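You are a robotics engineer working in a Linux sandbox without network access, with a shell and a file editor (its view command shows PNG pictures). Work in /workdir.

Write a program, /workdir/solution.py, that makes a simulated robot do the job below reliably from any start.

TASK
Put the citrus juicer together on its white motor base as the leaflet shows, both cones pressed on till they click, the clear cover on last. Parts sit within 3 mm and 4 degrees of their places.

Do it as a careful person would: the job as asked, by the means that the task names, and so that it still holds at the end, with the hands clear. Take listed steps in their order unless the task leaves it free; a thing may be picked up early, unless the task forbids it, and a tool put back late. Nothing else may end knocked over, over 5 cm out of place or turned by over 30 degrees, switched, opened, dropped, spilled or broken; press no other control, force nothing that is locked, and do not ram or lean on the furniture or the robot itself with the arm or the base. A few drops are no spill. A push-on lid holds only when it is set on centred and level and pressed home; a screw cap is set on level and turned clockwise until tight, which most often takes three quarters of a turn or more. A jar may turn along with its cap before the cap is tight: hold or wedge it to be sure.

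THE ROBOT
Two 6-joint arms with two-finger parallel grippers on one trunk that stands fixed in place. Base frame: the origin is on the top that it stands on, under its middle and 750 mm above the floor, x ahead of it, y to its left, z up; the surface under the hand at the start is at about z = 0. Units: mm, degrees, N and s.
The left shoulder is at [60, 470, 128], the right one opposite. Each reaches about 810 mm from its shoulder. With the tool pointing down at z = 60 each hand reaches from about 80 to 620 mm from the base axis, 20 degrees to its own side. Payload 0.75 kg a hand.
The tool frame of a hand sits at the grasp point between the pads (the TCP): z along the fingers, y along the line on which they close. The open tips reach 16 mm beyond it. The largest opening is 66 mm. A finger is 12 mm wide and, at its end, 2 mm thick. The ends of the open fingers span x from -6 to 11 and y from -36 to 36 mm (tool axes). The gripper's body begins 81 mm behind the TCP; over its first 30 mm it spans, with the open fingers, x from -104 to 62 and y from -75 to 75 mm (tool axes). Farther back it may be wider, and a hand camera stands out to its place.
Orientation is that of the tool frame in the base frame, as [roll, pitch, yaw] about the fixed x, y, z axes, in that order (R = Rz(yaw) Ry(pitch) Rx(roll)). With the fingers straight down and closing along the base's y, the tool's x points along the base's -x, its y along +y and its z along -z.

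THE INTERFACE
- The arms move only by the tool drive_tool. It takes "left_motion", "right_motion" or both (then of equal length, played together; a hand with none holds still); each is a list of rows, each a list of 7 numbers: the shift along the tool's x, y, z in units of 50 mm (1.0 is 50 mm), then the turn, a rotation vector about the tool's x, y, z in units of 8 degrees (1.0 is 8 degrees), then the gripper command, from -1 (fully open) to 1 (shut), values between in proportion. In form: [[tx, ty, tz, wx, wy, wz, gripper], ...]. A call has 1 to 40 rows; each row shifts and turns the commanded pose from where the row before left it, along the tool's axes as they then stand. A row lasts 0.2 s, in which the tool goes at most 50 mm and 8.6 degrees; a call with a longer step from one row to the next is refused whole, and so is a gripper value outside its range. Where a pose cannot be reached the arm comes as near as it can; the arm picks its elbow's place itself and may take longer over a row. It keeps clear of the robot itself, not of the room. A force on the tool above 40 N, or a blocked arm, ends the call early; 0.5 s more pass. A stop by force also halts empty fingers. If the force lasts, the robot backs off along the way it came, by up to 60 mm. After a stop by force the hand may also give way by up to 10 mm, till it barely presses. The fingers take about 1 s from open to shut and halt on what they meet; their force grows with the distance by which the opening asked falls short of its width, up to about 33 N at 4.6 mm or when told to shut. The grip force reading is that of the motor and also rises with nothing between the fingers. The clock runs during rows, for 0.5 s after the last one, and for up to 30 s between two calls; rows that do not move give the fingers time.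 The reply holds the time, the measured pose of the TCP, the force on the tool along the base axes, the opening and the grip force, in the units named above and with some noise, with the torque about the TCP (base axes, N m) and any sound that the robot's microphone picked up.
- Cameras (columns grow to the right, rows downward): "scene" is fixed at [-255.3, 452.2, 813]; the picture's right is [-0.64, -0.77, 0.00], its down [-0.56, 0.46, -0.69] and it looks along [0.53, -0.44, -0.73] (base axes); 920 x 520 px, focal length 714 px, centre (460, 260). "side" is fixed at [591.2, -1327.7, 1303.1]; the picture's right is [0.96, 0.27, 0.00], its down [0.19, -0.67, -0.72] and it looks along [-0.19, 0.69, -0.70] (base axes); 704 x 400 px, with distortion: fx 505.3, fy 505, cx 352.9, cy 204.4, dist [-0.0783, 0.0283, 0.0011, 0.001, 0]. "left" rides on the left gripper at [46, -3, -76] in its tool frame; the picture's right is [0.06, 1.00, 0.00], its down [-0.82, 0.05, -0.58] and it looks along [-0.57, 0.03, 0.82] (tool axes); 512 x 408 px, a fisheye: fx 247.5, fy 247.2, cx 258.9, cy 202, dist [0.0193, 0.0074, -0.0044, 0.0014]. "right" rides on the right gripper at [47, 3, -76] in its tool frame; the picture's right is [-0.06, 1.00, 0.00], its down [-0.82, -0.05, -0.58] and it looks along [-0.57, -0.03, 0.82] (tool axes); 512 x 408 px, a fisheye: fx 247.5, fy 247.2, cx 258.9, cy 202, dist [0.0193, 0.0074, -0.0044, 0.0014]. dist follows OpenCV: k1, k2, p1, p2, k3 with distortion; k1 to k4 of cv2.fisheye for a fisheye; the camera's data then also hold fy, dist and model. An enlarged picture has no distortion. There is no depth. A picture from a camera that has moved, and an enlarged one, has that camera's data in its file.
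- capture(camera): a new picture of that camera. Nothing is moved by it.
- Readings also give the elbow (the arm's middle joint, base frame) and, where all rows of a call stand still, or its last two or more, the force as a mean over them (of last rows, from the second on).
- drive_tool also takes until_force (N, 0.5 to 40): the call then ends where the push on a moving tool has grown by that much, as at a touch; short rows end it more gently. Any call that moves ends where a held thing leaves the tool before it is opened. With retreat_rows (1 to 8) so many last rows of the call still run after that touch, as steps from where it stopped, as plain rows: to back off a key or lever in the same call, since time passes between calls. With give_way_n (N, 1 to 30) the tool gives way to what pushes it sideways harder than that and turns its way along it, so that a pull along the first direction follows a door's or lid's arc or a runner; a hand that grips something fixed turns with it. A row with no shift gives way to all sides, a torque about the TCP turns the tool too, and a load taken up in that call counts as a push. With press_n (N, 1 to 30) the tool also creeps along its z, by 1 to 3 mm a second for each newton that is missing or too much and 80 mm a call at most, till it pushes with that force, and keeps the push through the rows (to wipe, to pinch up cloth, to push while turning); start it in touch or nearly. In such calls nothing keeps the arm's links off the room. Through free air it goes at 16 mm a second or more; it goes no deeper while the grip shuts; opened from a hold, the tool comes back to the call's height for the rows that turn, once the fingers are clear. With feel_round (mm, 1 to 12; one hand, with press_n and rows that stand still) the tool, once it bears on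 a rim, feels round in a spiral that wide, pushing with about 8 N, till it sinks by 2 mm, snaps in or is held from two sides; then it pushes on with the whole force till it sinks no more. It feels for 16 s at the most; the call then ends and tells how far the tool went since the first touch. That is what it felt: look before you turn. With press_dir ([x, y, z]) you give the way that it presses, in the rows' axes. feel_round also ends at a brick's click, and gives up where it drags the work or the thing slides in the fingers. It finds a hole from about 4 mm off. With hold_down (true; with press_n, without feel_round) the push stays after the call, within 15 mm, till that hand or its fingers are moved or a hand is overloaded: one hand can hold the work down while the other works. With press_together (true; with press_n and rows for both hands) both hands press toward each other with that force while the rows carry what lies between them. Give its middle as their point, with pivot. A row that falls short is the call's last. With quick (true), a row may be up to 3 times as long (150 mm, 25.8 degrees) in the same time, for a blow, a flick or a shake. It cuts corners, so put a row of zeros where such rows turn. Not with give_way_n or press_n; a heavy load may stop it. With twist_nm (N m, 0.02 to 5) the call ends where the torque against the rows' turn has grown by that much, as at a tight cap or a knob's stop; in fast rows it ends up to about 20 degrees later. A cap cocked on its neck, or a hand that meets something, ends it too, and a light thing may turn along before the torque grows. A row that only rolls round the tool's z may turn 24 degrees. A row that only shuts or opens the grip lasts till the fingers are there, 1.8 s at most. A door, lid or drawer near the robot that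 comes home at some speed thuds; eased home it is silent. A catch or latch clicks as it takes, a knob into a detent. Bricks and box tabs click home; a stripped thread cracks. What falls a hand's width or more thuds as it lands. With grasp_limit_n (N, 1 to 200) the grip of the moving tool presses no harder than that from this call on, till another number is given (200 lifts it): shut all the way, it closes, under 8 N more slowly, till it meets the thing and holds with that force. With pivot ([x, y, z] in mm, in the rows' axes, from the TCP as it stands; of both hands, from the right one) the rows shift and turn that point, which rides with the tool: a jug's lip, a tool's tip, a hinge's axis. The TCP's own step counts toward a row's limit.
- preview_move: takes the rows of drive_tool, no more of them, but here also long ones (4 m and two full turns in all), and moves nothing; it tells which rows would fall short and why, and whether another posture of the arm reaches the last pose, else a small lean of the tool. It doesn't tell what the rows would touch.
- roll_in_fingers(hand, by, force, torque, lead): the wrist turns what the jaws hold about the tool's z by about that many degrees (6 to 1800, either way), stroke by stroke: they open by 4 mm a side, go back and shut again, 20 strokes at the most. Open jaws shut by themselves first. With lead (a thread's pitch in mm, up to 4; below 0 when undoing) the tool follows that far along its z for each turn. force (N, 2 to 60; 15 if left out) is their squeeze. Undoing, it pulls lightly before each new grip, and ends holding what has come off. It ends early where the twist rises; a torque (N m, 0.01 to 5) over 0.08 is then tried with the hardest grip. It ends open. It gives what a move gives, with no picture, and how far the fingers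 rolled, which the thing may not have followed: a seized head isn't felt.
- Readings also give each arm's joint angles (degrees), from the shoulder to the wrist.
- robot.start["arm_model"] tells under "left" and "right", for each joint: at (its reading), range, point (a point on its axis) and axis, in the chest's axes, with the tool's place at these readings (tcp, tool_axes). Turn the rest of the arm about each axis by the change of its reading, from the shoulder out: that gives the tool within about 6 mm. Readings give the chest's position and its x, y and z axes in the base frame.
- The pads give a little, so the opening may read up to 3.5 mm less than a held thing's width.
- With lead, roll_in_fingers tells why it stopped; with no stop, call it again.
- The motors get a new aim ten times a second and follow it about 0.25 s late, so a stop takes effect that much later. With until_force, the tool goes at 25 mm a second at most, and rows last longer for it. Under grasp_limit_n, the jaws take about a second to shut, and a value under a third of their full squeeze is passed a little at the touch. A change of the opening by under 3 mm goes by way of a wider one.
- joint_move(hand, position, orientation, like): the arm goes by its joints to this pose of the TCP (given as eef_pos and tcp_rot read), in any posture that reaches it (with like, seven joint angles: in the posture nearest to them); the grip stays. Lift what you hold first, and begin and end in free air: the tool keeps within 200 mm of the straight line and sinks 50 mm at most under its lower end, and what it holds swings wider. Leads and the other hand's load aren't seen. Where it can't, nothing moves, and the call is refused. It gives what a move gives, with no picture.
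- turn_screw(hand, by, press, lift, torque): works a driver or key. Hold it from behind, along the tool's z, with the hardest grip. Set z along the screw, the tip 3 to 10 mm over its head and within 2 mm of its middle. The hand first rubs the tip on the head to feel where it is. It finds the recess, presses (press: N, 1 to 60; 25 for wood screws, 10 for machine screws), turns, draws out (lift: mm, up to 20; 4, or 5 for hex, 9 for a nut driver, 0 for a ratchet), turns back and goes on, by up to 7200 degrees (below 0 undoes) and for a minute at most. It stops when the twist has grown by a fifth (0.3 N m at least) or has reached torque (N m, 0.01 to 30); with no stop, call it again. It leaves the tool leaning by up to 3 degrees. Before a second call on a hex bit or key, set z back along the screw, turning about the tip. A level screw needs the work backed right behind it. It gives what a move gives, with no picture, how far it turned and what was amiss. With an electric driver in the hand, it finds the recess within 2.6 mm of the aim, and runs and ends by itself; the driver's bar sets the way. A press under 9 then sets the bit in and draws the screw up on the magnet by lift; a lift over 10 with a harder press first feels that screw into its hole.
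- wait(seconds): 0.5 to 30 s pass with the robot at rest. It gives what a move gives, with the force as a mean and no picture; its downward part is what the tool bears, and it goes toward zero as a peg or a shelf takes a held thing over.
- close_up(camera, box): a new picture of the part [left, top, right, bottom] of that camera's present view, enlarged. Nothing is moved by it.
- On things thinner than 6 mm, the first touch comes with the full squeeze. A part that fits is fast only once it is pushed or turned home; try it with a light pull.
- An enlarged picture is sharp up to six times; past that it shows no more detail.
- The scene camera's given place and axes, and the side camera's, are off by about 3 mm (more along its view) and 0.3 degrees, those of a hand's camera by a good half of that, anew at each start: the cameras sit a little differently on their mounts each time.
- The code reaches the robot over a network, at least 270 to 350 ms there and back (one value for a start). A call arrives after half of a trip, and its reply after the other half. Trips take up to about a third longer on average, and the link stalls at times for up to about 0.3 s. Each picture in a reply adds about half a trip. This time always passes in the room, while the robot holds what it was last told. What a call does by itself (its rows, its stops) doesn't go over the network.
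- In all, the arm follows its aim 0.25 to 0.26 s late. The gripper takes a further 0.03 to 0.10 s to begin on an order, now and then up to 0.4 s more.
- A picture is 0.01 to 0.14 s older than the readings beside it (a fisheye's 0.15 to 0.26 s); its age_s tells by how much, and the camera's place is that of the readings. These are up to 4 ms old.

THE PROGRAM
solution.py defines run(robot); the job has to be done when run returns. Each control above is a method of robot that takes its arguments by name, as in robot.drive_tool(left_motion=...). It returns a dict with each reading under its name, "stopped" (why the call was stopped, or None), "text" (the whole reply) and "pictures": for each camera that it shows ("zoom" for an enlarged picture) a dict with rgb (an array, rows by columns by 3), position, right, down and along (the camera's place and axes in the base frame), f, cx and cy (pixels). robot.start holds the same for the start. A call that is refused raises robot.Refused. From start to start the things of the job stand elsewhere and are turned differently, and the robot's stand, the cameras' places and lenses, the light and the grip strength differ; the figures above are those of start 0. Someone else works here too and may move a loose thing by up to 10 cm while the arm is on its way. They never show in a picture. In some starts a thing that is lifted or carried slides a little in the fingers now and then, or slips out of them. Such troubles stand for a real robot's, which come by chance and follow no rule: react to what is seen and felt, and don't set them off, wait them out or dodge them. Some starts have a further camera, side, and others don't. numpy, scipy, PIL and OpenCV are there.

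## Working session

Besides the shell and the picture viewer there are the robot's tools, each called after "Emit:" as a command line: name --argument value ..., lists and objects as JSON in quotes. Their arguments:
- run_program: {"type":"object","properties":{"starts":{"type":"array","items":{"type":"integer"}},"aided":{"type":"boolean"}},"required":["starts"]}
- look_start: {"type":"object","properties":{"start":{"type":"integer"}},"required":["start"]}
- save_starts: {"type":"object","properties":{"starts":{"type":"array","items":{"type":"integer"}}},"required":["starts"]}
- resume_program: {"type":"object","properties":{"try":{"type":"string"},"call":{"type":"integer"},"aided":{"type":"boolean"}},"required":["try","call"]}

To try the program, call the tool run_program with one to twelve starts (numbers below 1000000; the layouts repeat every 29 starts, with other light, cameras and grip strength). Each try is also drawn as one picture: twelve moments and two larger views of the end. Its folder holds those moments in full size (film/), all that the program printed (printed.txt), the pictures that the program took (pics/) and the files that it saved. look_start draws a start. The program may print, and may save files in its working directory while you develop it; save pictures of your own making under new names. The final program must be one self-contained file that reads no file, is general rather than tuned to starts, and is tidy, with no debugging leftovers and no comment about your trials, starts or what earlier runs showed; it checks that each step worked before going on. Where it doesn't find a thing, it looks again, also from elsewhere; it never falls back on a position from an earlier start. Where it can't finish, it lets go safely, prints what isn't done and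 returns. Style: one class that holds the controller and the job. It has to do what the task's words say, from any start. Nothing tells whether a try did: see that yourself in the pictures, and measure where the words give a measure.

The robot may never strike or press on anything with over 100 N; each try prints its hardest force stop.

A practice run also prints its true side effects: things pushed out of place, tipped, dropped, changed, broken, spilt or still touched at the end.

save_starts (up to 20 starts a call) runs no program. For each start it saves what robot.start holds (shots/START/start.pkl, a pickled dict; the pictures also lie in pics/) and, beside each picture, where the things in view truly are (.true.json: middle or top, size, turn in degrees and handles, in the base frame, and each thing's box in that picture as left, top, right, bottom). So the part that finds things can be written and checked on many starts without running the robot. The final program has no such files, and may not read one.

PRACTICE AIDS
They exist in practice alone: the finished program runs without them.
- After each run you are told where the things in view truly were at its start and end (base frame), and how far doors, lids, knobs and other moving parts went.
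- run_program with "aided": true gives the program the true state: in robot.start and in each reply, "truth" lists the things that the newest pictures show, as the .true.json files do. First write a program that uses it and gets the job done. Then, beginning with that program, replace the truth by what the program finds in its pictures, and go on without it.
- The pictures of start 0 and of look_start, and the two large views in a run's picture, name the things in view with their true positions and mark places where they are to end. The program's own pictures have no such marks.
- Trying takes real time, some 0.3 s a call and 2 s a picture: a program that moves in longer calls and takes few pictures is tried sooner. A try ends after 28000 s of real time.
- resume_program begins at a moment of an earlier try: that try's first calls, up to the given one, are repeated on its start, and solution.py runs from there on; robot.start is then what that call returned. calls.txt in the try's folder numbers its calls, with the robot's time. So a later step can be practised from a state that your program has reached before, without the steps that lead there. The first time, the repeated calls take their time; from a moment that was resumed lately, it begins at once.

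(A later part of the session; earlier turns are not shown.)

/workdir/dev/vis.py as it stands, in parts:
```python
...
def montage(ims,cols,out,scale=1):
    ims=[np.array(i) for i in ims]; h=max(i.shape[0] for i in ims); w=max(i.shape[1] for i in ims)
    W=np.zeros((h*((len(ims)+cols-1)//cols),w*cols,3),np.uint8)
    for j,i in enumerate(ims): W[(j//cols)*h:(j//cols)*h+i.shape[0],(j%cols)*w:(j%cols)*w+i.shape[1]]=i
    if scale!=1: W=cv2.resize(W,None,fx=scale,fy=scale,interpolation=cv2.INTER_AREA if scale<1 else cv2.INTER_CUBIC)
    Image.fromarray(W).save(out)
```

```bash
cd /workdir; grep -v nudge runs/014_start0/printed.txt | cut -c1-170; grep nudge runs/014_start0/printed.txt | head -36 | cut -c1-150
cat > dev/mont.py <<'EOF'
import sys,glob; sys.path.insert(0,'/workdir/dev')
from vis import montage
from PIL import Image,ImageDraw
d=sys.argv[1]; sc=float(sys.argv[2]); cols=int(sys.argv[3]); ims=[]
fs=[f for n in sys.argv[4:] for f in (glob.glob('%s/o%03d.jpg'%(d,int(n))) if n.isdigit() else sorted(glob.glob(d+'/'+n)))]
for f in fs:
    im=Image.open(f).convert('RGB'); im=im.resize((int(im.width*sc),int(im.height*sc)),Image.LANCZOS); ImageDraw.Draw(im).text((4,4),f.split('/')[-1],fill=(255,255,0)); ims.append(im)
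montage(ims,cols,'/workdir/pics/m.png'); print(len(ims))
EOF
ls runs/014_start0/*.jpg
```

```text
[4 4s] mount True [ 1.1 -0.6 -1.4]
[6 8s] mount True [-0.3 -1.  -2.8]
[8 10s]   l measure base share 0.78 n 123 surp 1.3 OK shift [13.1 -4.5 -1.5 -0.2 -1.7 -0.2] err [ 0.3 -1.7 -0. ] tilt 0.0/0
[8 10s]   l measure jug share 0.85 n 138 surp 2.1 OK shift [-8.1 -2.8 -3.8 -0.1  0.2 -0.1] err [-5.   0.4 -0. ] tilt 0.0/0
[8 10s]   l measure small cone share 0.77 n 23 surp 0.3 NO shift [ 1.9  0.8 -0.6  0.1  0.1  0.3] err [0. 0. 0.] tilt 0.0/0
[8 10s]   l measure sweep share 0.90 n 71 surp 0.7 OK shift [ 5.2 -2.   1.1 -0.1 -0.3 -0. ] err [ 2.  -0.2  0. ] tilt 0.0/0
[10 16s]   l measure base share 0.83 n 141 surp 0.6 OK shift [-0.1 -0.8  0.5 -0.2 -0.3 -0. ] err [ 2.4 -0.8  0. ] tilt 0.0/0
[10 16s]   l measure strainer share 0.73 n 68 surp 0.7 OK shift [ 3.7  1.1 -0.6  0.  -0.   0.1] err [ 1.9  1.  -0. ] tilt 0.0/0
[10 16s]   l measure large cone share 1.00 n 30 surp 0.4 OK shift [ 1.  -0.8 -0.6 -0.   0.1  0. ] err [ 0.7 -0.4 -0. ] tilt 0.0/0
[10 16s]   l measure sweep share 0.94 n 75 surp 0.6 OK shift [0.1 0.9 0.3 0.  0.  0.1] err [ 1.2 -0.8  0. ] tilt 0.0/0
[10 16s] left steady [-0.5 -0.1 -0.2  0.8  1.3 -0.8]
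[13 22s]   r measure base share 0.93 n 161 surp 1.0 OK shift [-1.8  4.  -0.8  0.5 -0.7  1.7] err [ 1.1 -1.2  0. ] tilt 0.0/0
[13 22s]   r measure strainer share 0.82 n 143 surp 1.5 OK shift [ 4.5 -3.  -2.7  0.3 -0.7  1.3] err [ 1.6 -1.2 -0. ] tilt 0.0/0
[13 22s]   r measure jug share 0.72 n 66 surp 0.6 OK shift [ 0.6  0.6 -1.2 -0.2 -0.2 -0.1] err [-7.6 -0.2 -0. ] tilt 0.0/0
[13 22s]   r measure cover share 1.00 n 45 surp 0.6 OK shift [ 2.7 -1.6  1.2  0.  -0.2  0.1] err [ 1.6 -1.4  0. ] tilt 0.0/0
[13 22s]   r measure small cone share 0.67 n 16 surp 0.3 NO shift [-0.4  1.5 -0.1  0.   0.   0. ] err [0. 0. 0.] tilt 0.0/0
[15 28s]   r measure base share 0.93 n 171 surp 1.2 OK shift [ 1.9  0.5 -0.8 -0.  -0.  -0.1] err [ 0.5 -0.9  0. ] tilt 0.0/0
[15 28s]   r measure jug share 0.65 n 86 surp 0.9 NO shift [-0.4  0.4 -1.1 -0.2 -0.1  0.1] err [-7.9  0.4 -0. ] tilt 0.0/0
[15 28s]   r measure cover share 0.98 n 65 surp 0.9 OK shift [ 2.   0.2  0.3 -0.  -0.1  0.2] err [ 1.7 -1.9  0. ] tilt 0.0/0
[15 28s]   r measure small cone share 0.65 n 17 surp 0.3 NO shift [ 1.4  1.  -0.1  0.  -0.   0. ] err [0. 0. 0.] tilt 0.0/0
[15 28s]   r measure spindle share 1.00 n 56 surp 0.4 OK shift [ 0.1 -0.   0.1  0.  -0.2  0. ] err [-0.1 -0.  -0. ] tilt 0.0/0
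[15 28s] right steady [-0.5 -0.1 -0.1  0.7  1.   1.9]
[16 33s] checkpoint spindle
[16 33s] plan spindle right lean 0 cost 0.0 q [52.6 29.2 77.1 -0.8 72.8  0.2] 1.2s
[19 40s]   r measure spindle share 0.91 n 149 surp 1.6 OK shift [-0.4  0.9 -0.1 -0.2 -0.6  0.3] err [-0.4 -0.3 -0. ] tilt 0.0/0
[34 62s]   gauge spindle True share 0.90 n 83 change(tool) [ 0.1 -0.3  0.1  0.1 -0.  -0. ] opening 8.6 err [-0.  -1.3 -0.3] tilt 0.5/0
[36 67s]   gauge spindle True share 0.80 n 73 change(tool) [ 0.   0.1  0.1 -0.1  0.1  0. ] opening 8.6 err [0.2 1.6 0.3] tilt 0.4/1
[37 67s]   r measure base share 1.00 n 200 surp 1.9 OK shift [ 0.3  2.3 -0.1 -0.2 -0.2  0.6] err [-0.6 -0.1  0. ] tilt 0.0/0
[51 87s] left -1.14
[55 93s]   r measure base share 1.00 n 273 surp 0.8 OK shift [ 0.4  0.1  0.3 -0.  -0.   0.1] err [-0.6 -0.   0. ] tilt 0.0/0
[55 93s]   r measure spindle share 0.81 n 52 surp 0.7 OK shift [-0.8  1.1 -0.2  0.4 -0.1  0.1] err [-1.1 -0.1  2. ] tilt 0.2/0
[55 93s]   r measure jug share 0.73 n 87 surp 0.6 OK shift [ 0.4  0.6  0.1 -0.1 -0.  -0.1] err [-7.7  1.6  0. ] tilt 0.0/0
[55 93s]   r measure sweep share 0.83 n 64 surp 0.4 OK shift [-0.  -0.3 -0.4 -0.   0.1 -0.3] err [ 1.9 -0.4 -0. ] tilt 0.0/0
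[55 93s]   r measure small cone share 0.77 n 17 surp 0.3 NO shift [-1.3  0.2 -0.1  0.   0.  -0. ] err [0. 0. 0.] tilt 0.0/0
[56 93s]   r measure spindle share 0.75 n 103 surp 1.5 OK shift [ 0.3 -0.1 -1.4 -0.3 -0.2 -2.7] err [-1.  -0.1  1.3] tilt 0.3/0
[56 93s] checkpoint jug
[56 93s] plan jug right lean 24 cost 0.6 q [81.9 44.1 60.7 -0.6 50.1 -3.1] 0.9s
[59 102s]   r measure jug share 0.92 n 196 surp 1.5 OK shift [ 1.4  0.9  0.7 -0.1 -0.3  0.1] err [-7.5  2.5  0. ] tilt 0.0/0
[71 120s]   gauge jug True share 0.93 n 208 change(tool) [-0.1 -0.9 -0.1  0.3 -0.1  0. ] opening 18.4 err [-6.6  1.9  0.7] tilt 1.0/1
[73 128s]   gauge jug True share 0.79 n 177 change(tool) [ 0. -0. -0.  0.  0.  0.] opening 18.4 err [-7.2  2.3  0.8] tilt 0.3/0
[74 128s]   r measure base share 0.92 n 169 surp 0.4 OK shift [-0.2  0.1 -0.1 -0.  -0.1  0. ] err [-0.6  0.1  0. ] tilt 0.0/0
[74 128s]   r measure spindle share 0.80 n 45 surp 0.4 OK shift [-0.1  0.1 -0.1  0.   0.1  0.2] err [-1.3  0.3  1.3] tilt 0.2/0
[121 191s] left 0.43
[125 196s]   r measure base share 0.94 n 204 surp 0.7 OK shift [ 0.2  0.4  0.2  0.  -0.1  0.1] err [-0.6  0.1  0. ] tilt 0.0/0
[125 196s]   r measure spindle share 0.87 n 61 surp 0.5 OK shift [-0.1 -0.  -0.3 -0.   0.   0.3] err [-1.3  0.3  1.1] tilt 0.2/0
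[125 196s]   r measure jug share 0.76 n 159 surp 0.5 OK shift [-0.3 -0.   0.3 -0.3 -0.2  0.1] err [-7.4  3.1  0.2] tilt 0.3/0
[125 196s]   r measure sweep share 0.79 n 52 surp 0.2 OK shift [-0.  -0.1 -0.2 -0.   0.   0.1] err [ 2.8 -0.4 -0. ] tilt 0.0/0
[125 196s]   r measure large cone share 0.64 n 16 surp 0.5 NO shift [ 0.   0.8  0.  -0.  -0.   0. ] err [ 0.2 -0.4 -0. ] tilt 0.0/0
[126 196s]   r measure jug share 0.78 n 159 surp 0.3 OK shift [-0.  -0.1  0.  -0.1 -0.   0.1] err [-7.4  3.1  0.2] tilt 0.3/0
[126 196s] checkpoint end
[22 46s]     nudge [-0.1 -0.2 -8. ] -> [ 0.7  0.8 -0.1 -0.2 -0.   0.1] way [ 0.  1.  1. -0. -1.  0.] bias [ 0 -2  1  0  2  0] F [0.1 1.3 2.4]
[23 47s]     nudge [ 0.7  0.8 -2.7] -> [ 0.6  0.9  0.3  0.1 -0.2  0.1] way [ 0.   1.   0.3 -0.  -1.   0. ] bias [ 0 -2  1  0  1  0] F [-1.6 -1.3  1.2]
[24 48s]     nudge [ 0.6  0.9 -2.7] -> [ 0.   0.1  0.3  0.1 -0.2  0.1] way [ 0.   1.   0.3 -0.  -1.   0. ] bias [ 0 -3  1  0  0  0] F [-0.7 -1.5  1.5]
[25 50s]     nudge [ 0.   0.1 -8. ] -> [ 0.1 -0.   0.9 -0.3  0.1  0.1] way [ 0.   0.7  1.  -0.  -1.   0. ] bias [ 0 -3  0  0  2  0] F [0.8 1.1 1.3]
[26 51s]     nudge [ 0.1 -0.  -8. ] -> [-0.5  1.  -0.6 -0.3  0.1  0.1] way [ 0.  1.  1. -1. -1.  0.] bias [ 1 -1 -3  0  4  0] F [0.7 1.3 1.1]
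[27 52s]     nudge [-0.5  1.  -2.7] -> [ 1.   0.2  1.7 -0.2 -0.5  0.2] way [ 0.   1.   0.3  1.  -1.   0. ] bias [ 1 -2 -3 -1  3  1] F [-1.2 -2.4  0.6]
[28 54s]     nudge [ 1.   0.2 -2.7] -> [-1.7 -0.1 -1.9 -0.2  0.2  0.1] way [ 0.   1.   0.3 -1.  -1.   0. ] bias [ 1  0 -3  1  5  0] F [0.2 0.4 0.8]
[29 55s]     nudge [-1.7 -0.1 -2.7] -> [-0.2 -0.1 -0.7 -0.4 -0.2  0.2] way [ 0.   0.7  1.   1.  -1.   0. ] bias [ 1 -1 -2  0  4  0] F [1.7 1.8 2. ]
[30 56s]     nudge [-0.2 -0.1 -1. ] -> [ 1.2  1.2  1.8  0.2 -0.6  0.2] way [ 0.   1.   0.3  0.  -0.   0. ] bias [ 1 -2 -2  0  1  0] F [-3.2 -2.6 -0.9]
[31 57s]     nudge [1.2 1.2 1.8] -> [ 0.1 -0.2 -0.3 -0.1 -0.5  0.2] way [ 0.   0.7 -1.  -1.  -0.   0. ] bias [ 1 -2 -1  0  1  0] F [-3.7 -5.2 -0.8]
[38 71s]     nudge [ 0.7 -0.4 -5. ] -> [-1.3  0.2 -0.2 -0.3  0.2  0.2] way [ 0.   0.7  1.  -1.  -1.  -0. ] bias [ 0 -4  1  1  0  0] F [0.8 2.5 1.9]
[39 72s]     nudge [-1.3  0.2 -1.7] -> [ 0.3 -0.3 -1.3 -0.4  0.   0.2] way [ 0.   1.   0.3  1.  -0.  -0. ] bias [ 0 -2  0  1  0  0] F [0.5 1.3 1. ]
[40 73s]     nudge [ 0.3 -0.3 -5. ] -> [-0.9 -1.4 -2.  -0.4  0.1  0.1] way [ 0.   1.   0.3 -1.  -1.  -0. ] bias [0 0 0 1 3 0] F [0.7 0.9 1.8]
[41 74s]     nudge [-0.9 -1.4 -1.7] -> [ 0.7  1.1  1.2  0.3 -0.2  0.1] way [ 0.   1.   0.3  1.   1.  -0. ] bias [ 0 -1 -1  1  2  0] F [0.6 0.3 0.6]
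[42 76s]     nudge [ 0.7  1.1 -1.2] -> [-0.6  1.1  1.5  0.2  0.1  0.2] way [ 0.   0.7  1.  -1.  -1.  -0. ] bias [ 0 -1 -3  2  3  0] F [1.1 2.3 1.8]
[43 77s]     nudge [-0.6  1.1  1.5] -> [ 2.6  0.6 -0.1  0.2 -0.6  0.3] way [ 0.   0.7 -1.   1.   1.  -0. ] bias [ 0 -1 -2  0  1  0] F [-1.7 -5.2 -1.9]
[44 78s]     nudge [ 2.6  0.6 -0.1] -> [-0.1  0.2 -0.2  0.3 -0.1  0.2] way [ 0.   0.7 -0.3 -1.  -1.  -0. ] bias [ 0 -2 -1  0 -1  0] F [-2.3 -5.  -2.7]
[45 79s]     nudge [-0.1  0.2 -4. ] -> [-0.9 -2.2 -1.2 -0.3  0.1  0.2] way [ 0.   0.7  1.   1.  -1.  -0. ] bias [ 0 -2  0  0  0  0] F [-0.1  1.4  2.3]
[46 81s]     nudge [-0.9 -2.2 -1.3] -> [ 0.1  0.3  1.3  0.1 -0.   0.2] way [ 0.   0.7  1.   1.   1.  -0. ] bias [-1 -2 -1  0  2  0] F [1.4 3.4 3.2]
[47 82s]     nudge [ 0.1  0.3 -4. ] -> [-0.5 -0.6 -0.1 -0.2  0.2  0.2] way [ 0.   0.7  1.   0.  -1.  -0. ] bias [-1 -2 -1  1  2  0] F [1.3 2.3 2. ]
[48 83s]     nudge [-0.5 -0.6 -1.3] -> [-0.3  0.8  1.   0.2  0.   0.3] way [ 0.   1.   0.3  1.   1.  -0. ] bias [ 0 -3 -1  1  2 -1] F [ 0.9 -2.4 -1.2]
[49 84s]     nudge [-0.3  0.8 -1.3] -> [-0.1  0.5 -1.2  0.2 -0.1  0.4] way [ 0.   0.7  1.   1.  -1.  -0. ] bias [ 0 -3  1  1  0 -1] F [-0.1 -0.5  1.4]
[50 86s]     nudge [-0.1  0.5 -4. ] -> [-0.1 -0.3 -0.4 -0.1  0.1  0.4] way [ 0.   0.7  1.   1.  -1.  -0. ] bias [-1 -3  1  2 -1 -1] F [2.  0.9 2.2]
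[51 87s]     nudge [-0.1 -0.3 -0.7] -> [ 0.2  0.4  1.1 -0.  -0.   0.4] way [ 0.   0.7  1.   0.  -1.  -0. ] bias [ 0 -3  0  1  0 -1] F [0.7 2.3 1.3]
[62 107s]     nudge [-0.3 -1.  -2.4] -> [-0.1  0.8  0.6  0.2 -0.3 -0.2] way [-0.   1.   0.3  1.   1.  -0. ] bias [ 1 -2  0 -1  0  2] F [-0.4 -3.1  0.3
[63 108s]     nudge [-0.1  0.8 -8. ] -> [ 0.1 -0.3 -1.4 -0.1 -0.1 -0.5] way [-0.  1.  1.  1. -1. -1.] bias [ 1 -2  1 -1  0  1] F [0.  1.1 1.7]
[64 110s]     nudge [ 0.1 -0.3 -8. ] -> [ 0.1 -0.7 -0.3 -0.1 -0.  -0.6] way [-0.  1.  1.  0. -1. -0.] bias [ 1 -2  2 -1  0  2] F [-0.5  1.6  1.6]
[65 112s]     nudge [ 0.1 -0.7 -8. ] -> [-0.5  0.1 -1.6  0.1  0.1 -0.6] way [-0.  1.  1. -1. -1. -0.] bias [ 1 -2  4  0 -3  2] F [0.3 0.4 2.5]
[66 113s]     nudge [-0.5  0.1 -8. ] -> [ 0.3  0.9  0.4  0.1  0.1 -0.6] way [-0.  1.  1.  1. -1. -0.] bias [ 0 -2  2  1 -2  1] F [ 0.4 -0.7  2.9]
[67 115s]     nudge [ 0.3  0.9 -5.3] -> [ 0.1 -1.1 -0.6 -0.2 -0.2  0.2] way [-0.   1.   0.3  0.  -1.   1. ] bias [ 0 -2  2  1 -1 -1] F [1.2 2.  0.9]
[68 116s]     nudge [ 0.1 -1.1 -0.6] -> [-0.  -0.   0.1  0.1 -0.  -0.3] way [-0.   0.7  0.3 -1.   1.  -1. ] bias [ 0 -2  2  1  0 -1] F [0.4 1.7 1.7]
[75 132s]     nudge [-0.4 -1.1 -1.7] -> [-0.2 -0.4  0.5 -0.  -0.   0.1] way [-0.   0.7  1.   0.  -0.  -0. ] bias [ 0 -4 -4  0  3 -1] F [1.  1.  1.3]
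[76 133s]     nudge [-0.2 -0.4 -5. ] -> [-0.  -0.8 -3.1 -0.3 -0.   0.1] way [-0.   0.7  1.   0.  -1.  -0. ] bias [ 0 -3 -1  0  0 -1] F [-0.2  1.3  1.7
[77 134s]     nudge [-0.  -0.8 -5. ] -> [-0.6  0.9  2.  -0.1  0.2  0.2] way [-0.   0.7  1.  -1.  -1.  -0. ] bias [ 0 -4 -2  1  1 -1] F [0.7 1.6 0.9]
[78 136s]     nudge [-0.6  0.9 -0.8] -> [-0.4  0.2  0.5 -0.1  0.1  0.1] way [-0.   1.   0.3  1.  -1.  -0. ] bias [ 0 -4 -3  2  2 -1] F [-1.5 -2.4 -0.4
[79 137s]     nudge [-0.4  0.2 -4. ] -> [ 0.9 -0.6 -0.6  0.2 -0.4  0.2] way [-0.   1.   0.3  1.  -0.  -0. ] bias [ 0 -4 -3  0  2 -1] F [ 0.  -0.8 -1.3
runs/014_start0/o008.jpg
runs/014_start0/o010.jpg
runs/014_start0/o013.jpg
runs/014_start0/o015.jpg
runs/014_start0/o019.jpg
runs/014_start0/o034.jpg
runs/014_start0/o036.jpg
runs/014_start0/o037.jpg
runs/014_start0/o055.jpg
runs/014_start0/o056.jpg
runs/014_start0/o059.jpg
runs/014_start0/o071.jpg
runs/014_start0/o073.jpg
runs/014_start0/o074.jpg
runs/014_start0/o125.jpg
runs/014_start0/o126.jpg
```

```bash
cd /workdir; python dev/mont.py runs/014_start0 .62 4 19 34 37 56 59 71 74 126
```

```text
8
```

View /workdir/pics/m.png

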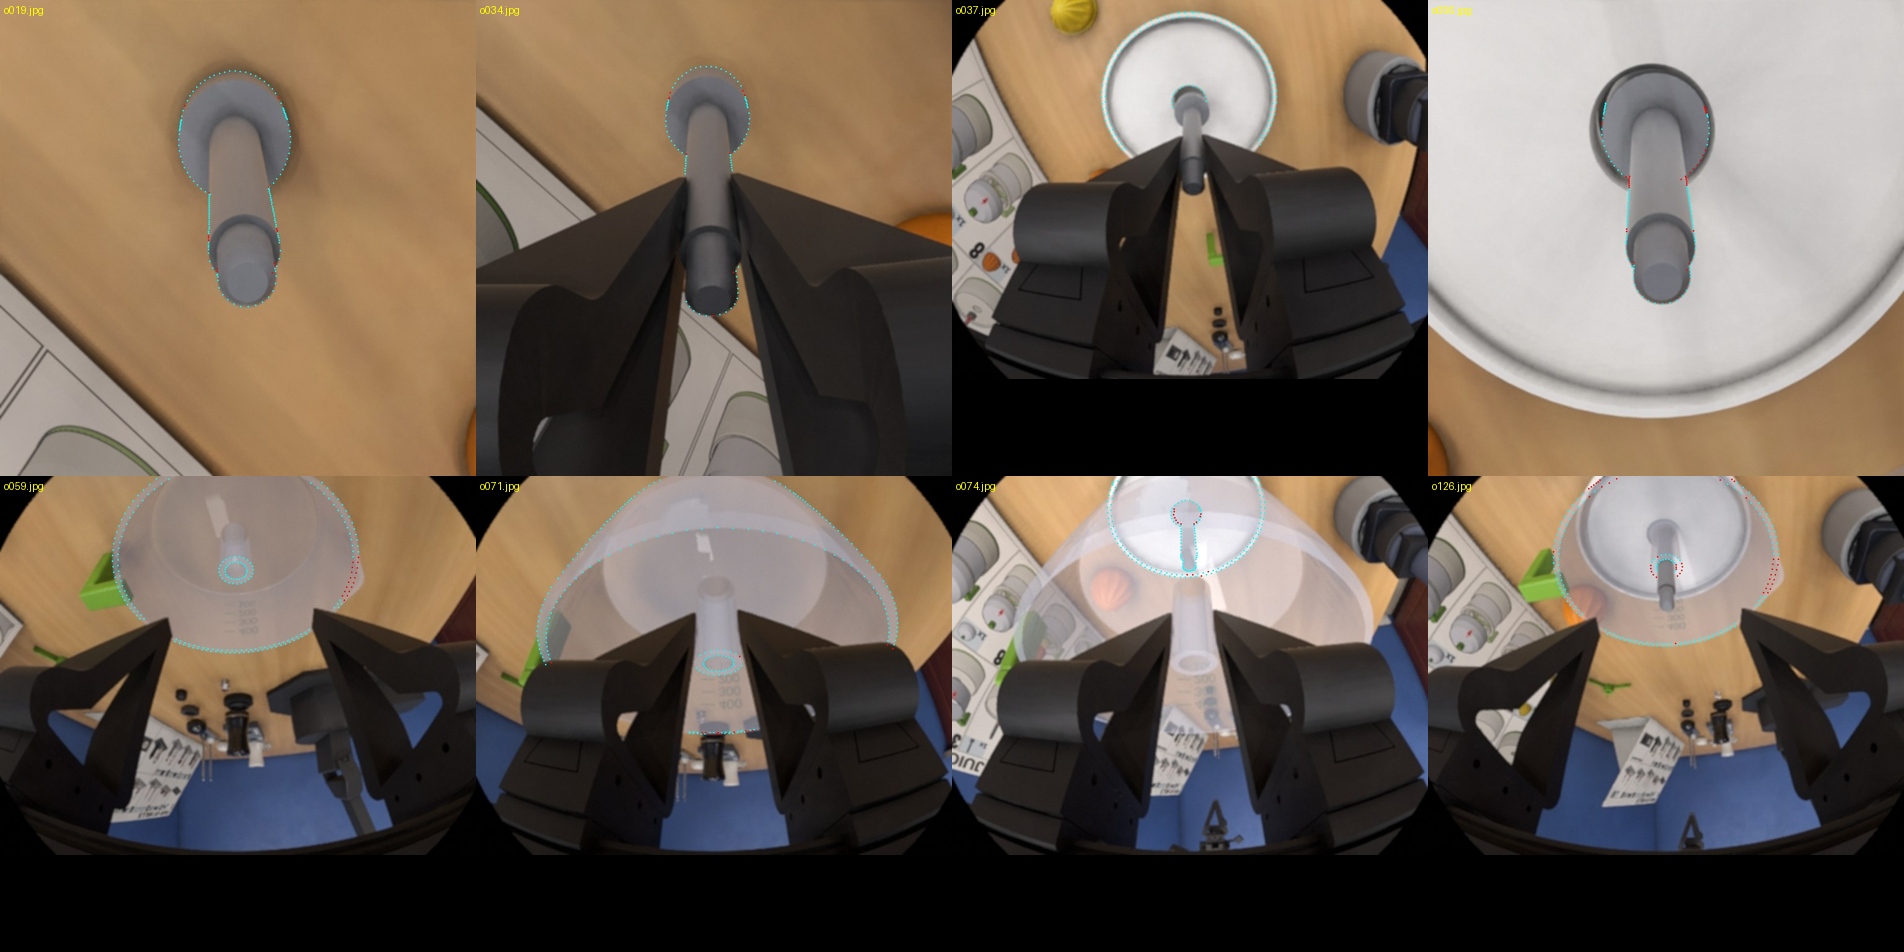

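```bash
cd /workdir; cat build.sh; wc -l src/*.py dev/harness.py; cat src/p0_head.py
```

```text
#!/bin/sh
cd /workdir/src && cat p[0-9]*.py > /workdir/dev/juicer.py
  148 src/p0_head.py
   72 src/p1_kin.py
  130 src/p2_motion.py
  351 src/p3_vision.py
  134 src/p4_plan.py
   92 src/p6_job.py
    3 src/p9_tail.py
   91 dev/harness.py
 1021 total
"""Puts the citrus juicer together on its motor base.

Each part is measured by fitting its outline to the pictures of the hand cameras. The same fits feed a Kalman
filter that learns how far the hands truly are from their readings. Lengths are in mm, angles in radians.
"""
import itertools
from types import SimpleNamespace as Bag

import cv2
import numpy as np
from numpy.linalg import norm
from scipy.spatial.transform import Rotation

DEG = np.pi / 180
UP = np.array([0., 0., 1.])

# Colour cues: weights on log red, green and blue that rise where an edge is crossed in the given direction.
PALE, GREEN, YELLOW, ORANGE = (-1, 0, 1), (-.7, 1, -.3), (0, 1, -1), (1, 0, -1)
LIGHT, DARK, UNGREEN = (.6, .6, .6), (-.6, -.6, -.6), (.7, -1, .3)
INWARD, OUTWARD, UPWARD = (-1, 0), (1, 0), (0, 1)

# The parts are bodies of revolution. profile: (radius, height) from the bottom, round the outside, to the top;
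# cues: what changes on entering the silhouette; rings: further edges as (radius, height, direction, cue);
# seat: height of the part's bottom in the finished juicer; entry: height at which it begins to go on;
# hold: (radius, height) of the fingertips on it; width: the thickness held; gape: the opening on the way there.
SHAPES = {
    'base': Bag(
        profile=[(0, 0), (68, 0), (68, 43), (65.9, 58), (62.9, 58), (62.9, 52), (12.9, 52), (12.9, 40), (0, 40)],
        cues=[PALE], skip=[1], radius=68, height=58, seat=0,
        rings=[(62.9, 58, OUTWARD, LIGHT), (65.9, 58, INWARD, LIGHT), (12.9, 52.2, OUTWARD, LIGHT),
               (68.1, 8.8, UPWARD, UNGREEN)]),
    'spindle': Bag(
        profile=[(0, 0), (11.3, 0), (11.3, 12.6), (5, 12.6), (5, 84), (3.8, 84), (3.8, 95.1), (2.3, 97), (0, 97)],
        cues=[PALE, DARK], radius=12, height=97, seat=40, entry=52, hold=(0, 62), width=10, gape=36),
    'jug': Bag(
        profile=[(0, 0), (61.4, 0), (64.9, 59.6), (0, 59.6)], cues=[PALE], clear=True,
        rings=[(9.55, 47.5, INWARD, LIGHT), (6.1, 47.5, OUTWARD, LIGHT), (61.95, 59.6, OUTWARD, LIGHT)],
        body=[(0, 0), (61.4, 0), (65, 30), (65, 60), (62, 60), (58.5, 3), (9.5, 3), (9.5, 47.5), (0, 47.5)],
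        radius=65, height=60, seat=52, entry=137, hold=(0, 28), width=19, gape=44),
    'strainer': Bag(
        profile=[(6.4, 0), (60, 0), (60, 12), (67.5, 12.2), (67.5, 16), (60.3, 16), (60.3, 22), (57.4, 22),
                 (57.4, 4.2), (6.4, 4.2)], cues=[PALE], skip=[0, 1, 9],
        rings=[(57.4, 22, OUTWARD, LIGHT), (60.3, 22, INWARD, LIGHT), (6.4, 4.3, OUTWARD, LIGHT)],
        radius=68, height=22, seat=99.5, entry=137, hold=(62.5, 8.5), width=10, gape=26),
    'sweep': Bag(
        profile=[(5.6, 0), (11, 0), (11, 15), (5.6, 15)], cues=[GREEN], skip=[0, 3], blades=(11, 51, 1.5, 9.5),
        rings=[(5.6, 15, OUTWARD, LIGHT)],
        radius=51, height=15, seat=103.7, entry=137, hold=(36, 3.8), width=3, gape=20),
    'small cone': Bag(
        profile=[(0, 0), (23, 0), (23, 2.6), (20, 2.6), (20, 12.5), (16.8, 21), (12.4, 27.4), (8, 31.2), (3, 34),
                 (0, 34)], cues=[YELLOW],
        radius=23, height=34, seat=121, entry=137, hold=(0, 6.5), width=40, gape=60),
    'large cone': Bag(
        profile=[(0, 0), (29, 0), (29, 11), (25.3, 24.6), (21.7, 31.7), (15.9, 39.1), (7, 46), (3, 48), (0, 48)],
        cues=[ORANGE], radius=29, height=48, seat=121, entry=155, hold=(0, 4.5), width=58, gape=66),
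    'cover': Bag(
        profile=[(0, 0), (65, 0), (64.5, 23.4), (57.5, 45.6), (49, 52.5), (30, 60.5), (11, 64), (0, 64)],
        cues=[PALE], clear=True, knob=[(0, 64), (11, 64.2), (12, 78), (10.5, 80), (0, 80)],
        radius=65, height=80, seat=115.5, entry=172, hold=(0, 67), width=23, gape=46),
}
ORDER = list(SHAPES)

# The hand, in tool axes; a finger's y counts from half the opening.
FINGERTIP = np.array([3.8, 0, 16])
FINGER_EDGE = np.array([(-14.3, 3.66, -20), (-1.14, 0, 16), (8.78, 0, 16), (8.78, 1.53, 16), (11.83, 9.11, 0)])
FINGER_HULL = np.array([(-1.2, 0, 16), (8.8, 0, 16), (8.8, 1.6, 16), (-1.2, 1.6, 16), (-26, 7, -52), (20, 7, -45),
                        (22, 36, -45), (-26, 36, -52)])

# The six joints of an arm: their places in the readings, half the band in which friction holds them still,
# their stiffness in N mm a radian, and the spread of their steady and of their posture-bound reading errors.
JOINTS = [0, 1, 3, 4, 5, 6]
PLAY = np.array([.15, .95, .36, .2, .26, .17]) * DEG
STIFFNESS = np.array([43, 265, 227, 10.4, 37, 10.4]) * 1000
STEADY_ERROR = np.array([1.2, .7, .7, 2.5, 1.2, 3]) * DEG
POSTURE_ERROR = np.array([.04, .05, .06, .15, .12, .3]) * DEG


def turn(vector):
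    return cv2.Rodrigues(np.asarray(vector, float))[0]


def unturn(rotation):
    return Rotation.from_matrix(rotation).as_rotvec()


def frame(position=(0, 0, 0), rotation=np.eye(3)):
    pose = np.eye(4)
    pose[:3, :3], pose[:3, 3] = rotation, position
    return pose


def invert(pose):
    return frame(-pose[:3, :3].T @ pose[:3, 3], pose[:3, :3].T)


def apply(pose, points):
    return np.asarray(points, float) @ pose[:3, :3].T + pose[:3, 3]


def moved(pose, step):
    """The pose shifted by step[:3] and turned about its own origin by step[3:], both in base axes."""
    return frame(pose[:3, 3] + step[:3], turn(step[3:]) @ pose[:3, :3])


def between(start, end):
    return np.r_[end[:3, 3] - start[:3, 3], unturn(end[:3, :3] @ start[:3, :3].T)]


def raised(pose, height):
    return frame(height * UP) @ pose


def unit(vectors):
    return vectors / (norm(vectors, axis=-1, keepdims=True) + 1e-12)


def dot(a, b):
    return np.sum(a * b, axis=-1)


def spread(across, height, tilt, spin):
    """The variances of a pose, from its spreads in mm and degrees."""
    return np.diag(np.array([across, across, height, tilt * DEG, tilt * DEG, spin * DEG]) ** 2)


def hand_pose(tip, heading, lean):
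    """The tool pose with the fingertips at tip, the fingers pointing down and leaning towards the heading."""
    rotation = turn(heading * UP) @ turn((0, np.pi - lean, 0))
    return frame(tip - rotation @ FINGERTIP, rotation)


class Juicer:
    """The controller of both arms and the job that they do."""

    Trouble = RuntimeError

    def __init__(self, robot):
        self.robot = robot
        self.arms = [self.describe_arm(name, 18 * i) for i, name in enumerate(('left', 'right'))]
        self.parts = {name: Bag(name=name, shape=shape, pose=None, seated=False, slot=slice(36 + 6 * i, 42 + 6 * i))
                      for i, (name, shape) in enumerate(SHAPES.items())}
        mount_error = np.r_[2, 2, 3, [.15 * DEG] * 3]
        self.doubt = np.diag(np.r_[np.tile(np.r_[STEADY_ERROR, POSTURE_ERROR, mount_error], 2), np.ones(48)] ** 2)
        self.leaflet = None
        self.heard = ''
        self.solids = {}
        self.fields = {}
```

```bash
cd /workdir; cat src/p1_kin.py src/p2_motion.py
```

```text
    # ---------------------------------------------------------------- kinematics

    def describe_arm(self, name, slot):
        start = self.robot.start
        model = start['arm_model'][name]
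        shoulder, elbow, wrist = np.array(model['point'])[[1, 3, 5]]
        arm = Bag(name=name, slot=slot, side=np.sign(model['axis'][0][2]), shoulder=shoulder + start['chest position'],
                  upper=norm(elbow - shoulder), fore=norm(wrist - elbow), hand=norm(model['tcp'] - wrist),
                  bend=model['at'][3] * DEG - np.arccos(unit(elbow - shoulder) @ unit(wrist - elbow)),
                  limits=np.array(model['range'])[JOINTS].T * DEG, steady=np.zeros(6), posture=np.zeros(6),
                  bias=np.zeros(6), way=np.zeros(6), command=None, grip=-1., held=None, grasp=None)
        self.read(arm, start)
        arm.last_look = arm.q
        arm.given_mount = invert(self.forward(arm, arm.q)[0]) @ self.view(start['pictures'][name]).pose
        arm.mount = arm.given_mount
        return arm

    @staticmethod
    def forward(arm, q):
        """The tool pose at these joint angles, with each joint's axis and a point on it."""
        waist = turn((0, 0, arm.side * q[0]))
        elbow = arm.shoulder + arm.upper * (waist @ turn((0, q[1] + arm.bend, 0)))[:, 2]
        fore = waist @ turn((0, q[1] + q[2], 0))
        wrist = elbow + arm.fore * fore[:, 2]
        rolled = fore @ turn((0, 0, arm.side * q[3]))
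        tool = rolled @ turn((0, q[4], 0)) @ turn((0, 0, arm.side * q[5]))
        axes = [arm.side * UP, waist[:, 1], waist[:, 1], arm.side * fore[:, 2], rolled[:, 1], arm.side * tool[:, 2]]
        points = [arm.shoulder, arm.shoulder, elbow, wrist, wrist, wrist]
        return frame(wrist + arm.hand * tool[:, 2], tool), np.array(axes), np.array(points)

    @staticmethod
    def backward(arm, pose):
        """The joint angles for a tool pose; out of reach the arm is stretched towards it."""
        x, y, z = pose[:3, 3] - arm.hand * pose[:3, 2] - arm.shoulder
        cosine = (x * x + y * y + z * z - arm.upper ** 2 - arm.fore ** 2) / (2 * arm.upper * arm.fore)
        fold = np.arccos(np.clip(cosine, -1, 1))
        tilt = np.arctan2(np.hypot(x, y), z) - np.arctan2(arm.fore * np.sin(fold), arm.upper + arm.fore * np.cos(fold))
        waist = np.arctan2(y, x)
        rest = (turn((0, 0, waist)) @ turn((0, tilt + fold, 0))).T @ pose[:3, :3]
        return np.array([arm.side * waist, tilt - arm.bend, fold + arm.bend,
                         arm.side * np.arctan2(rest[1, 2], rest[0, 2]), np.arccos(np.clip(rest[2, 2], -1, 1)),
                         arm.side * np.arctan2(rest[2, 1], -rest[2, 0])])

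    def jacobian(self, arm, q, point):
        _, axes, points = self.forward(arm, q)
        return np.vstack([np.cross(axes, point - points).T, axes.T])

    def tool(self, arm, q=None):
        """Where the tool truly is at these readings, or at the present ones."""
        return self.forward(arm, (arm.q if q is None else q) + arm.steady + arm.posture)[0]

    def joints_for(self, arm, pose):
        return self.backward(arm, pose) - arm.steady - arm.posture

    @staticmethod
    def freedom(arm, q):
        """How far these joint angles are from a limit, a stretched elbow or a straight wrist."""
        return min(np.min(q - arm.limits[0]) - 3 * DEG, np.min(arm.limits[1] - q) - 3 * DEG,
                   q[2] - arm.bend - 22 * DEG, 150 * DEG - q[2], q[4] - 14 * DEG, 110 * DEG - abs(q[3]))

    def read(self, arm, reply):
        """Takes over the readings; the pose refines the coarser joint angles."""
        q = np.array(reply[arm.name + '_joint angles'])[JOINTS] * DEG
        rotation = Rotation.from_euler('xyz', reply[arm.name + '_tcp_rot'], degrees=True).as_matrix()
        pose = frame(reply[arm.name + '_eef_pos'], rotation)
        weights = 1 / np.repeat([.1, .05 * DEG], 3)
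        system = np.vstack([self.jacobian(arm, q, pose[:3, 3]) * weights[:, None], np.eye(6) / (.04 * DEG)])
        miss = between(self.forward(arm, q)[0], pose) * weights
        arm.q = q + np.linalg.lstsq(system, np.r_[miss, np.zeros(6)], rcond=None)[0]
        arm.opening = reply[arm.name + '_opening']
        arm.force = np.array(reply.get(arm.name + '_mean force', reply[arm.name + '_contact_force']))

    # ---------------------------------------------------------------- motion

    def call(self, control, **arguments):
        reply = getattr(self.robot, control)(**arguments)
        for arm in self.arms:
            self.read(arm, reply)
        self.heard += reply['text']
        return reply

    def rest_command(self, arm, q):
        """The command that holds the joints at q, in the middle of their friction bands."""
        tool, axes, points = self.forward(arm, q)
        lever = np.cross(axes[1], (points[2] + points[3] + 1.3 * tool[:3, 3]) / 3.3 - points[1])[2]
        return q + arm.bias + np.array([0, lever / 370, -.36, 0, -.05, 0]) * DEG

    def anchor(self, arm):
        """Makes the robot's commanded pose known again, without moving the arm."""
        arm.command = self.rest_command(arm, arm.q)
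        arm.way = np.zeros(6)
        pose = self.forward(arm, arm.command)[0]
        try:
            self.call('joint_move', hand=arm.name, position=pose[:3, 3].tolist(),
                      orientation=Rotation.from_matrix(pose[:3, :3]).as_euler('xyz', degrees=True).tolist(),
                      like=np.insert(arm.q / DEG, 2, 0).tolist())
        except self.robot.Refused:
            arm.command = arm.q

    def drive(self, arm, commands, still=0):
        """Sends joint commands as rows of tool steps; a stop raises Trouble."""
        rows, pose = [], self.forward(arm, arm.command)[0]
        for command in commands:
            span = between(pose, self.forward(arm, command)[0])
            count = int(max(norm(span[:3]) / 42, norm(span[3:]) / (7 * DEG))) + 1
            for q in np.linspace(arm.command, command, count + 1)[1:]:
                step = invert(pose) @ self.forward(arm, q)[0]
                rows.append([*(step[:3, 3] / 50).tolist(), *(unturn(step[:3, :3]) / (8 * DEG)).tolist(), arm.grip])
                pose = pose @ step
            arm.command = command
        rows += [[0.] * 6 + [arm.grip]] * still
        for first in range(0, len(rows), 40):
            stopped = self.call('drive_tool', **{arm.name + '_motion': rows[first:first + 40]})['stopped']
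            if stopped:
                self.anchor(arm)
                raise self.Trouble(f'the {arm.name} arm was stopped ({stopped})')

    def follow(self, arm, path, still=0):
        """Leads the joints through these angles, each pushed to the edge of its friction band, and learns the rest."""
        commands, last = [], arm.q
        for q in path:
            moving = np.abs(q - last) > 1e-6
            arm.way = np.where(moving, np.sign(q - last), arm.way * np.maximum(1 - .25 * DEG / PLAY, 0) ** (
                np.abs(arm.way) == 1))
            commands.append(self.rest_command(arm, q) + arm.way * PLAY)
            last = q
        self.drive(arm, commands, still)
        arm.bias = np.clip(arm.bias + .6 * (last - arm.q), -.6 * DEG, .6 * DEG)

    @staticmethod
    def eased(count):
        share = np.linspace(0, 1, int(count) + 1)[1:]
        return share * share * (3 - 2 * share)

    def glide(self, arm, goal, speed=100, still=0):
        """Moves the tool in a straight line."""
        start = self.tool(arm)
        span = between(start, goal)
        count = 2 + 6 * max(norm(span[:3]) / speed, norm(span[3:]) / (25 * DEG))
        path = [self.joints_for(arm, moved(start, span * share)) for share in self.eased(count)]
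        if min(self.freedom(arm, q) for q in path[len(path) // 2:]) < -10 * DEG:
            raise self.Trouble(f'the {arm.name} arm cannot reach that far')
        self.follow(arm, path, still)

    def swing(self, arm, stations, speed=170, still=0):
        """Moves the joints evenly from station to station."""
        path, start = [], arm.q
        for end in stations:
            span = between(self.tool(arm, start), self.tool(arm, end))
            count = 2 + 6 * max(norm(span[:3]) / speed, max(norm(span[3:]), np.abs(end - start).max()) / (35 * DEG))
            path += [start + (end - start) * share for share in self.eased(count)]
            start = end
        self.follow(arm, path, still)

    def miss(self, arm, goal, point):
        """What is left to do to bring a point of the tool to where the goal pose has it."""
        return between(self.tool(arm) @ frame(point), goal @ frame(point))

    def nudge(self, arm, goal, point, height_weight=.6):
        """One small correction. Joints start with a jerk, so those that would add little are left at rest."""
        weights = np.array([1, 1, height_weight, .8 / DEG, .8 / DEG, .25 / DEG])
        miss = self.miss(arm, goal, point) * weights
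        system = self.jacobian(arm, arm.q + arm.steady, apply(self.tool(arm), point)) * weights[:, None]
        start_cost = np.array([.45, .3, .3, .12, .15, .1]) ** 2
        reverse_cost = np.array([.3, 1.5, .4, .1, .1, .1]) ** 2
        options = []
        for free in itertools.product((0, 1), repeat=6):
            step = np.linalg.lstsq(system * free, miss, rcond=1e-6)[0] * free
            cost = norm(system @ step - miss) ** 2 + start_cost @ free + reverse_cost @ (step * arm.way < 0)
            options.append((cost, step))
        step = min(options, key=lambda option: option[0])[1]
        count = 1 + int(norm(self.miss(arm, goal, point)[:3]) / 3)
        self.follow(arm, [arm.q + step * (i + 1) / count for i in range(count)], still=1)

    def settle(self, arm, goal, point=FINGERTIP, across=.6, height=1.2):
        """Corrects until a point of the tool is this near to its goal."""
        for _ in range(8):
            miss = self.miss(arm, goal, point)
            if norm(miss[:2]) < across and abs(miss[2]) < height and norm(miss[3:5]) < .8 * DEG:
                break
            self.nudge(arm, goal, point)

    def lower(self, arm, goal, point=FINGERTIP, stride=5., across=1.):
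        """Goes down to the goal in corrected strides. Returns the height that is left where something is in the way."""
        bias, stalls = arm.bias, 0
        left = -self.miss(arm, goal, point)[2]
        for _ in range(int(3 * left / stride) + 8):
            if left < .5 or stalls == 3:
                break
            off = norm(self.miss(arm, goal, point)[:2]) > across
            asked = min(left, stride / 3 if off else stride)
            self.nudge(arm, raised(goal, left - asked), point, height_weight=1.)
            before, left = left, -self.miss(arm, goal, point)[2]
            stalls = stalls + 1 if before - left < .3 * asked else 0
            bias = arm.bias if stalls == 0 else bias
        arm.bias = bias
        return left

    def set_opening(self, arm, opening):
        arm.grip = float(np.clip(1 - opening / 33, -1, 1))
        self.drive(arm, [], still=3)
```

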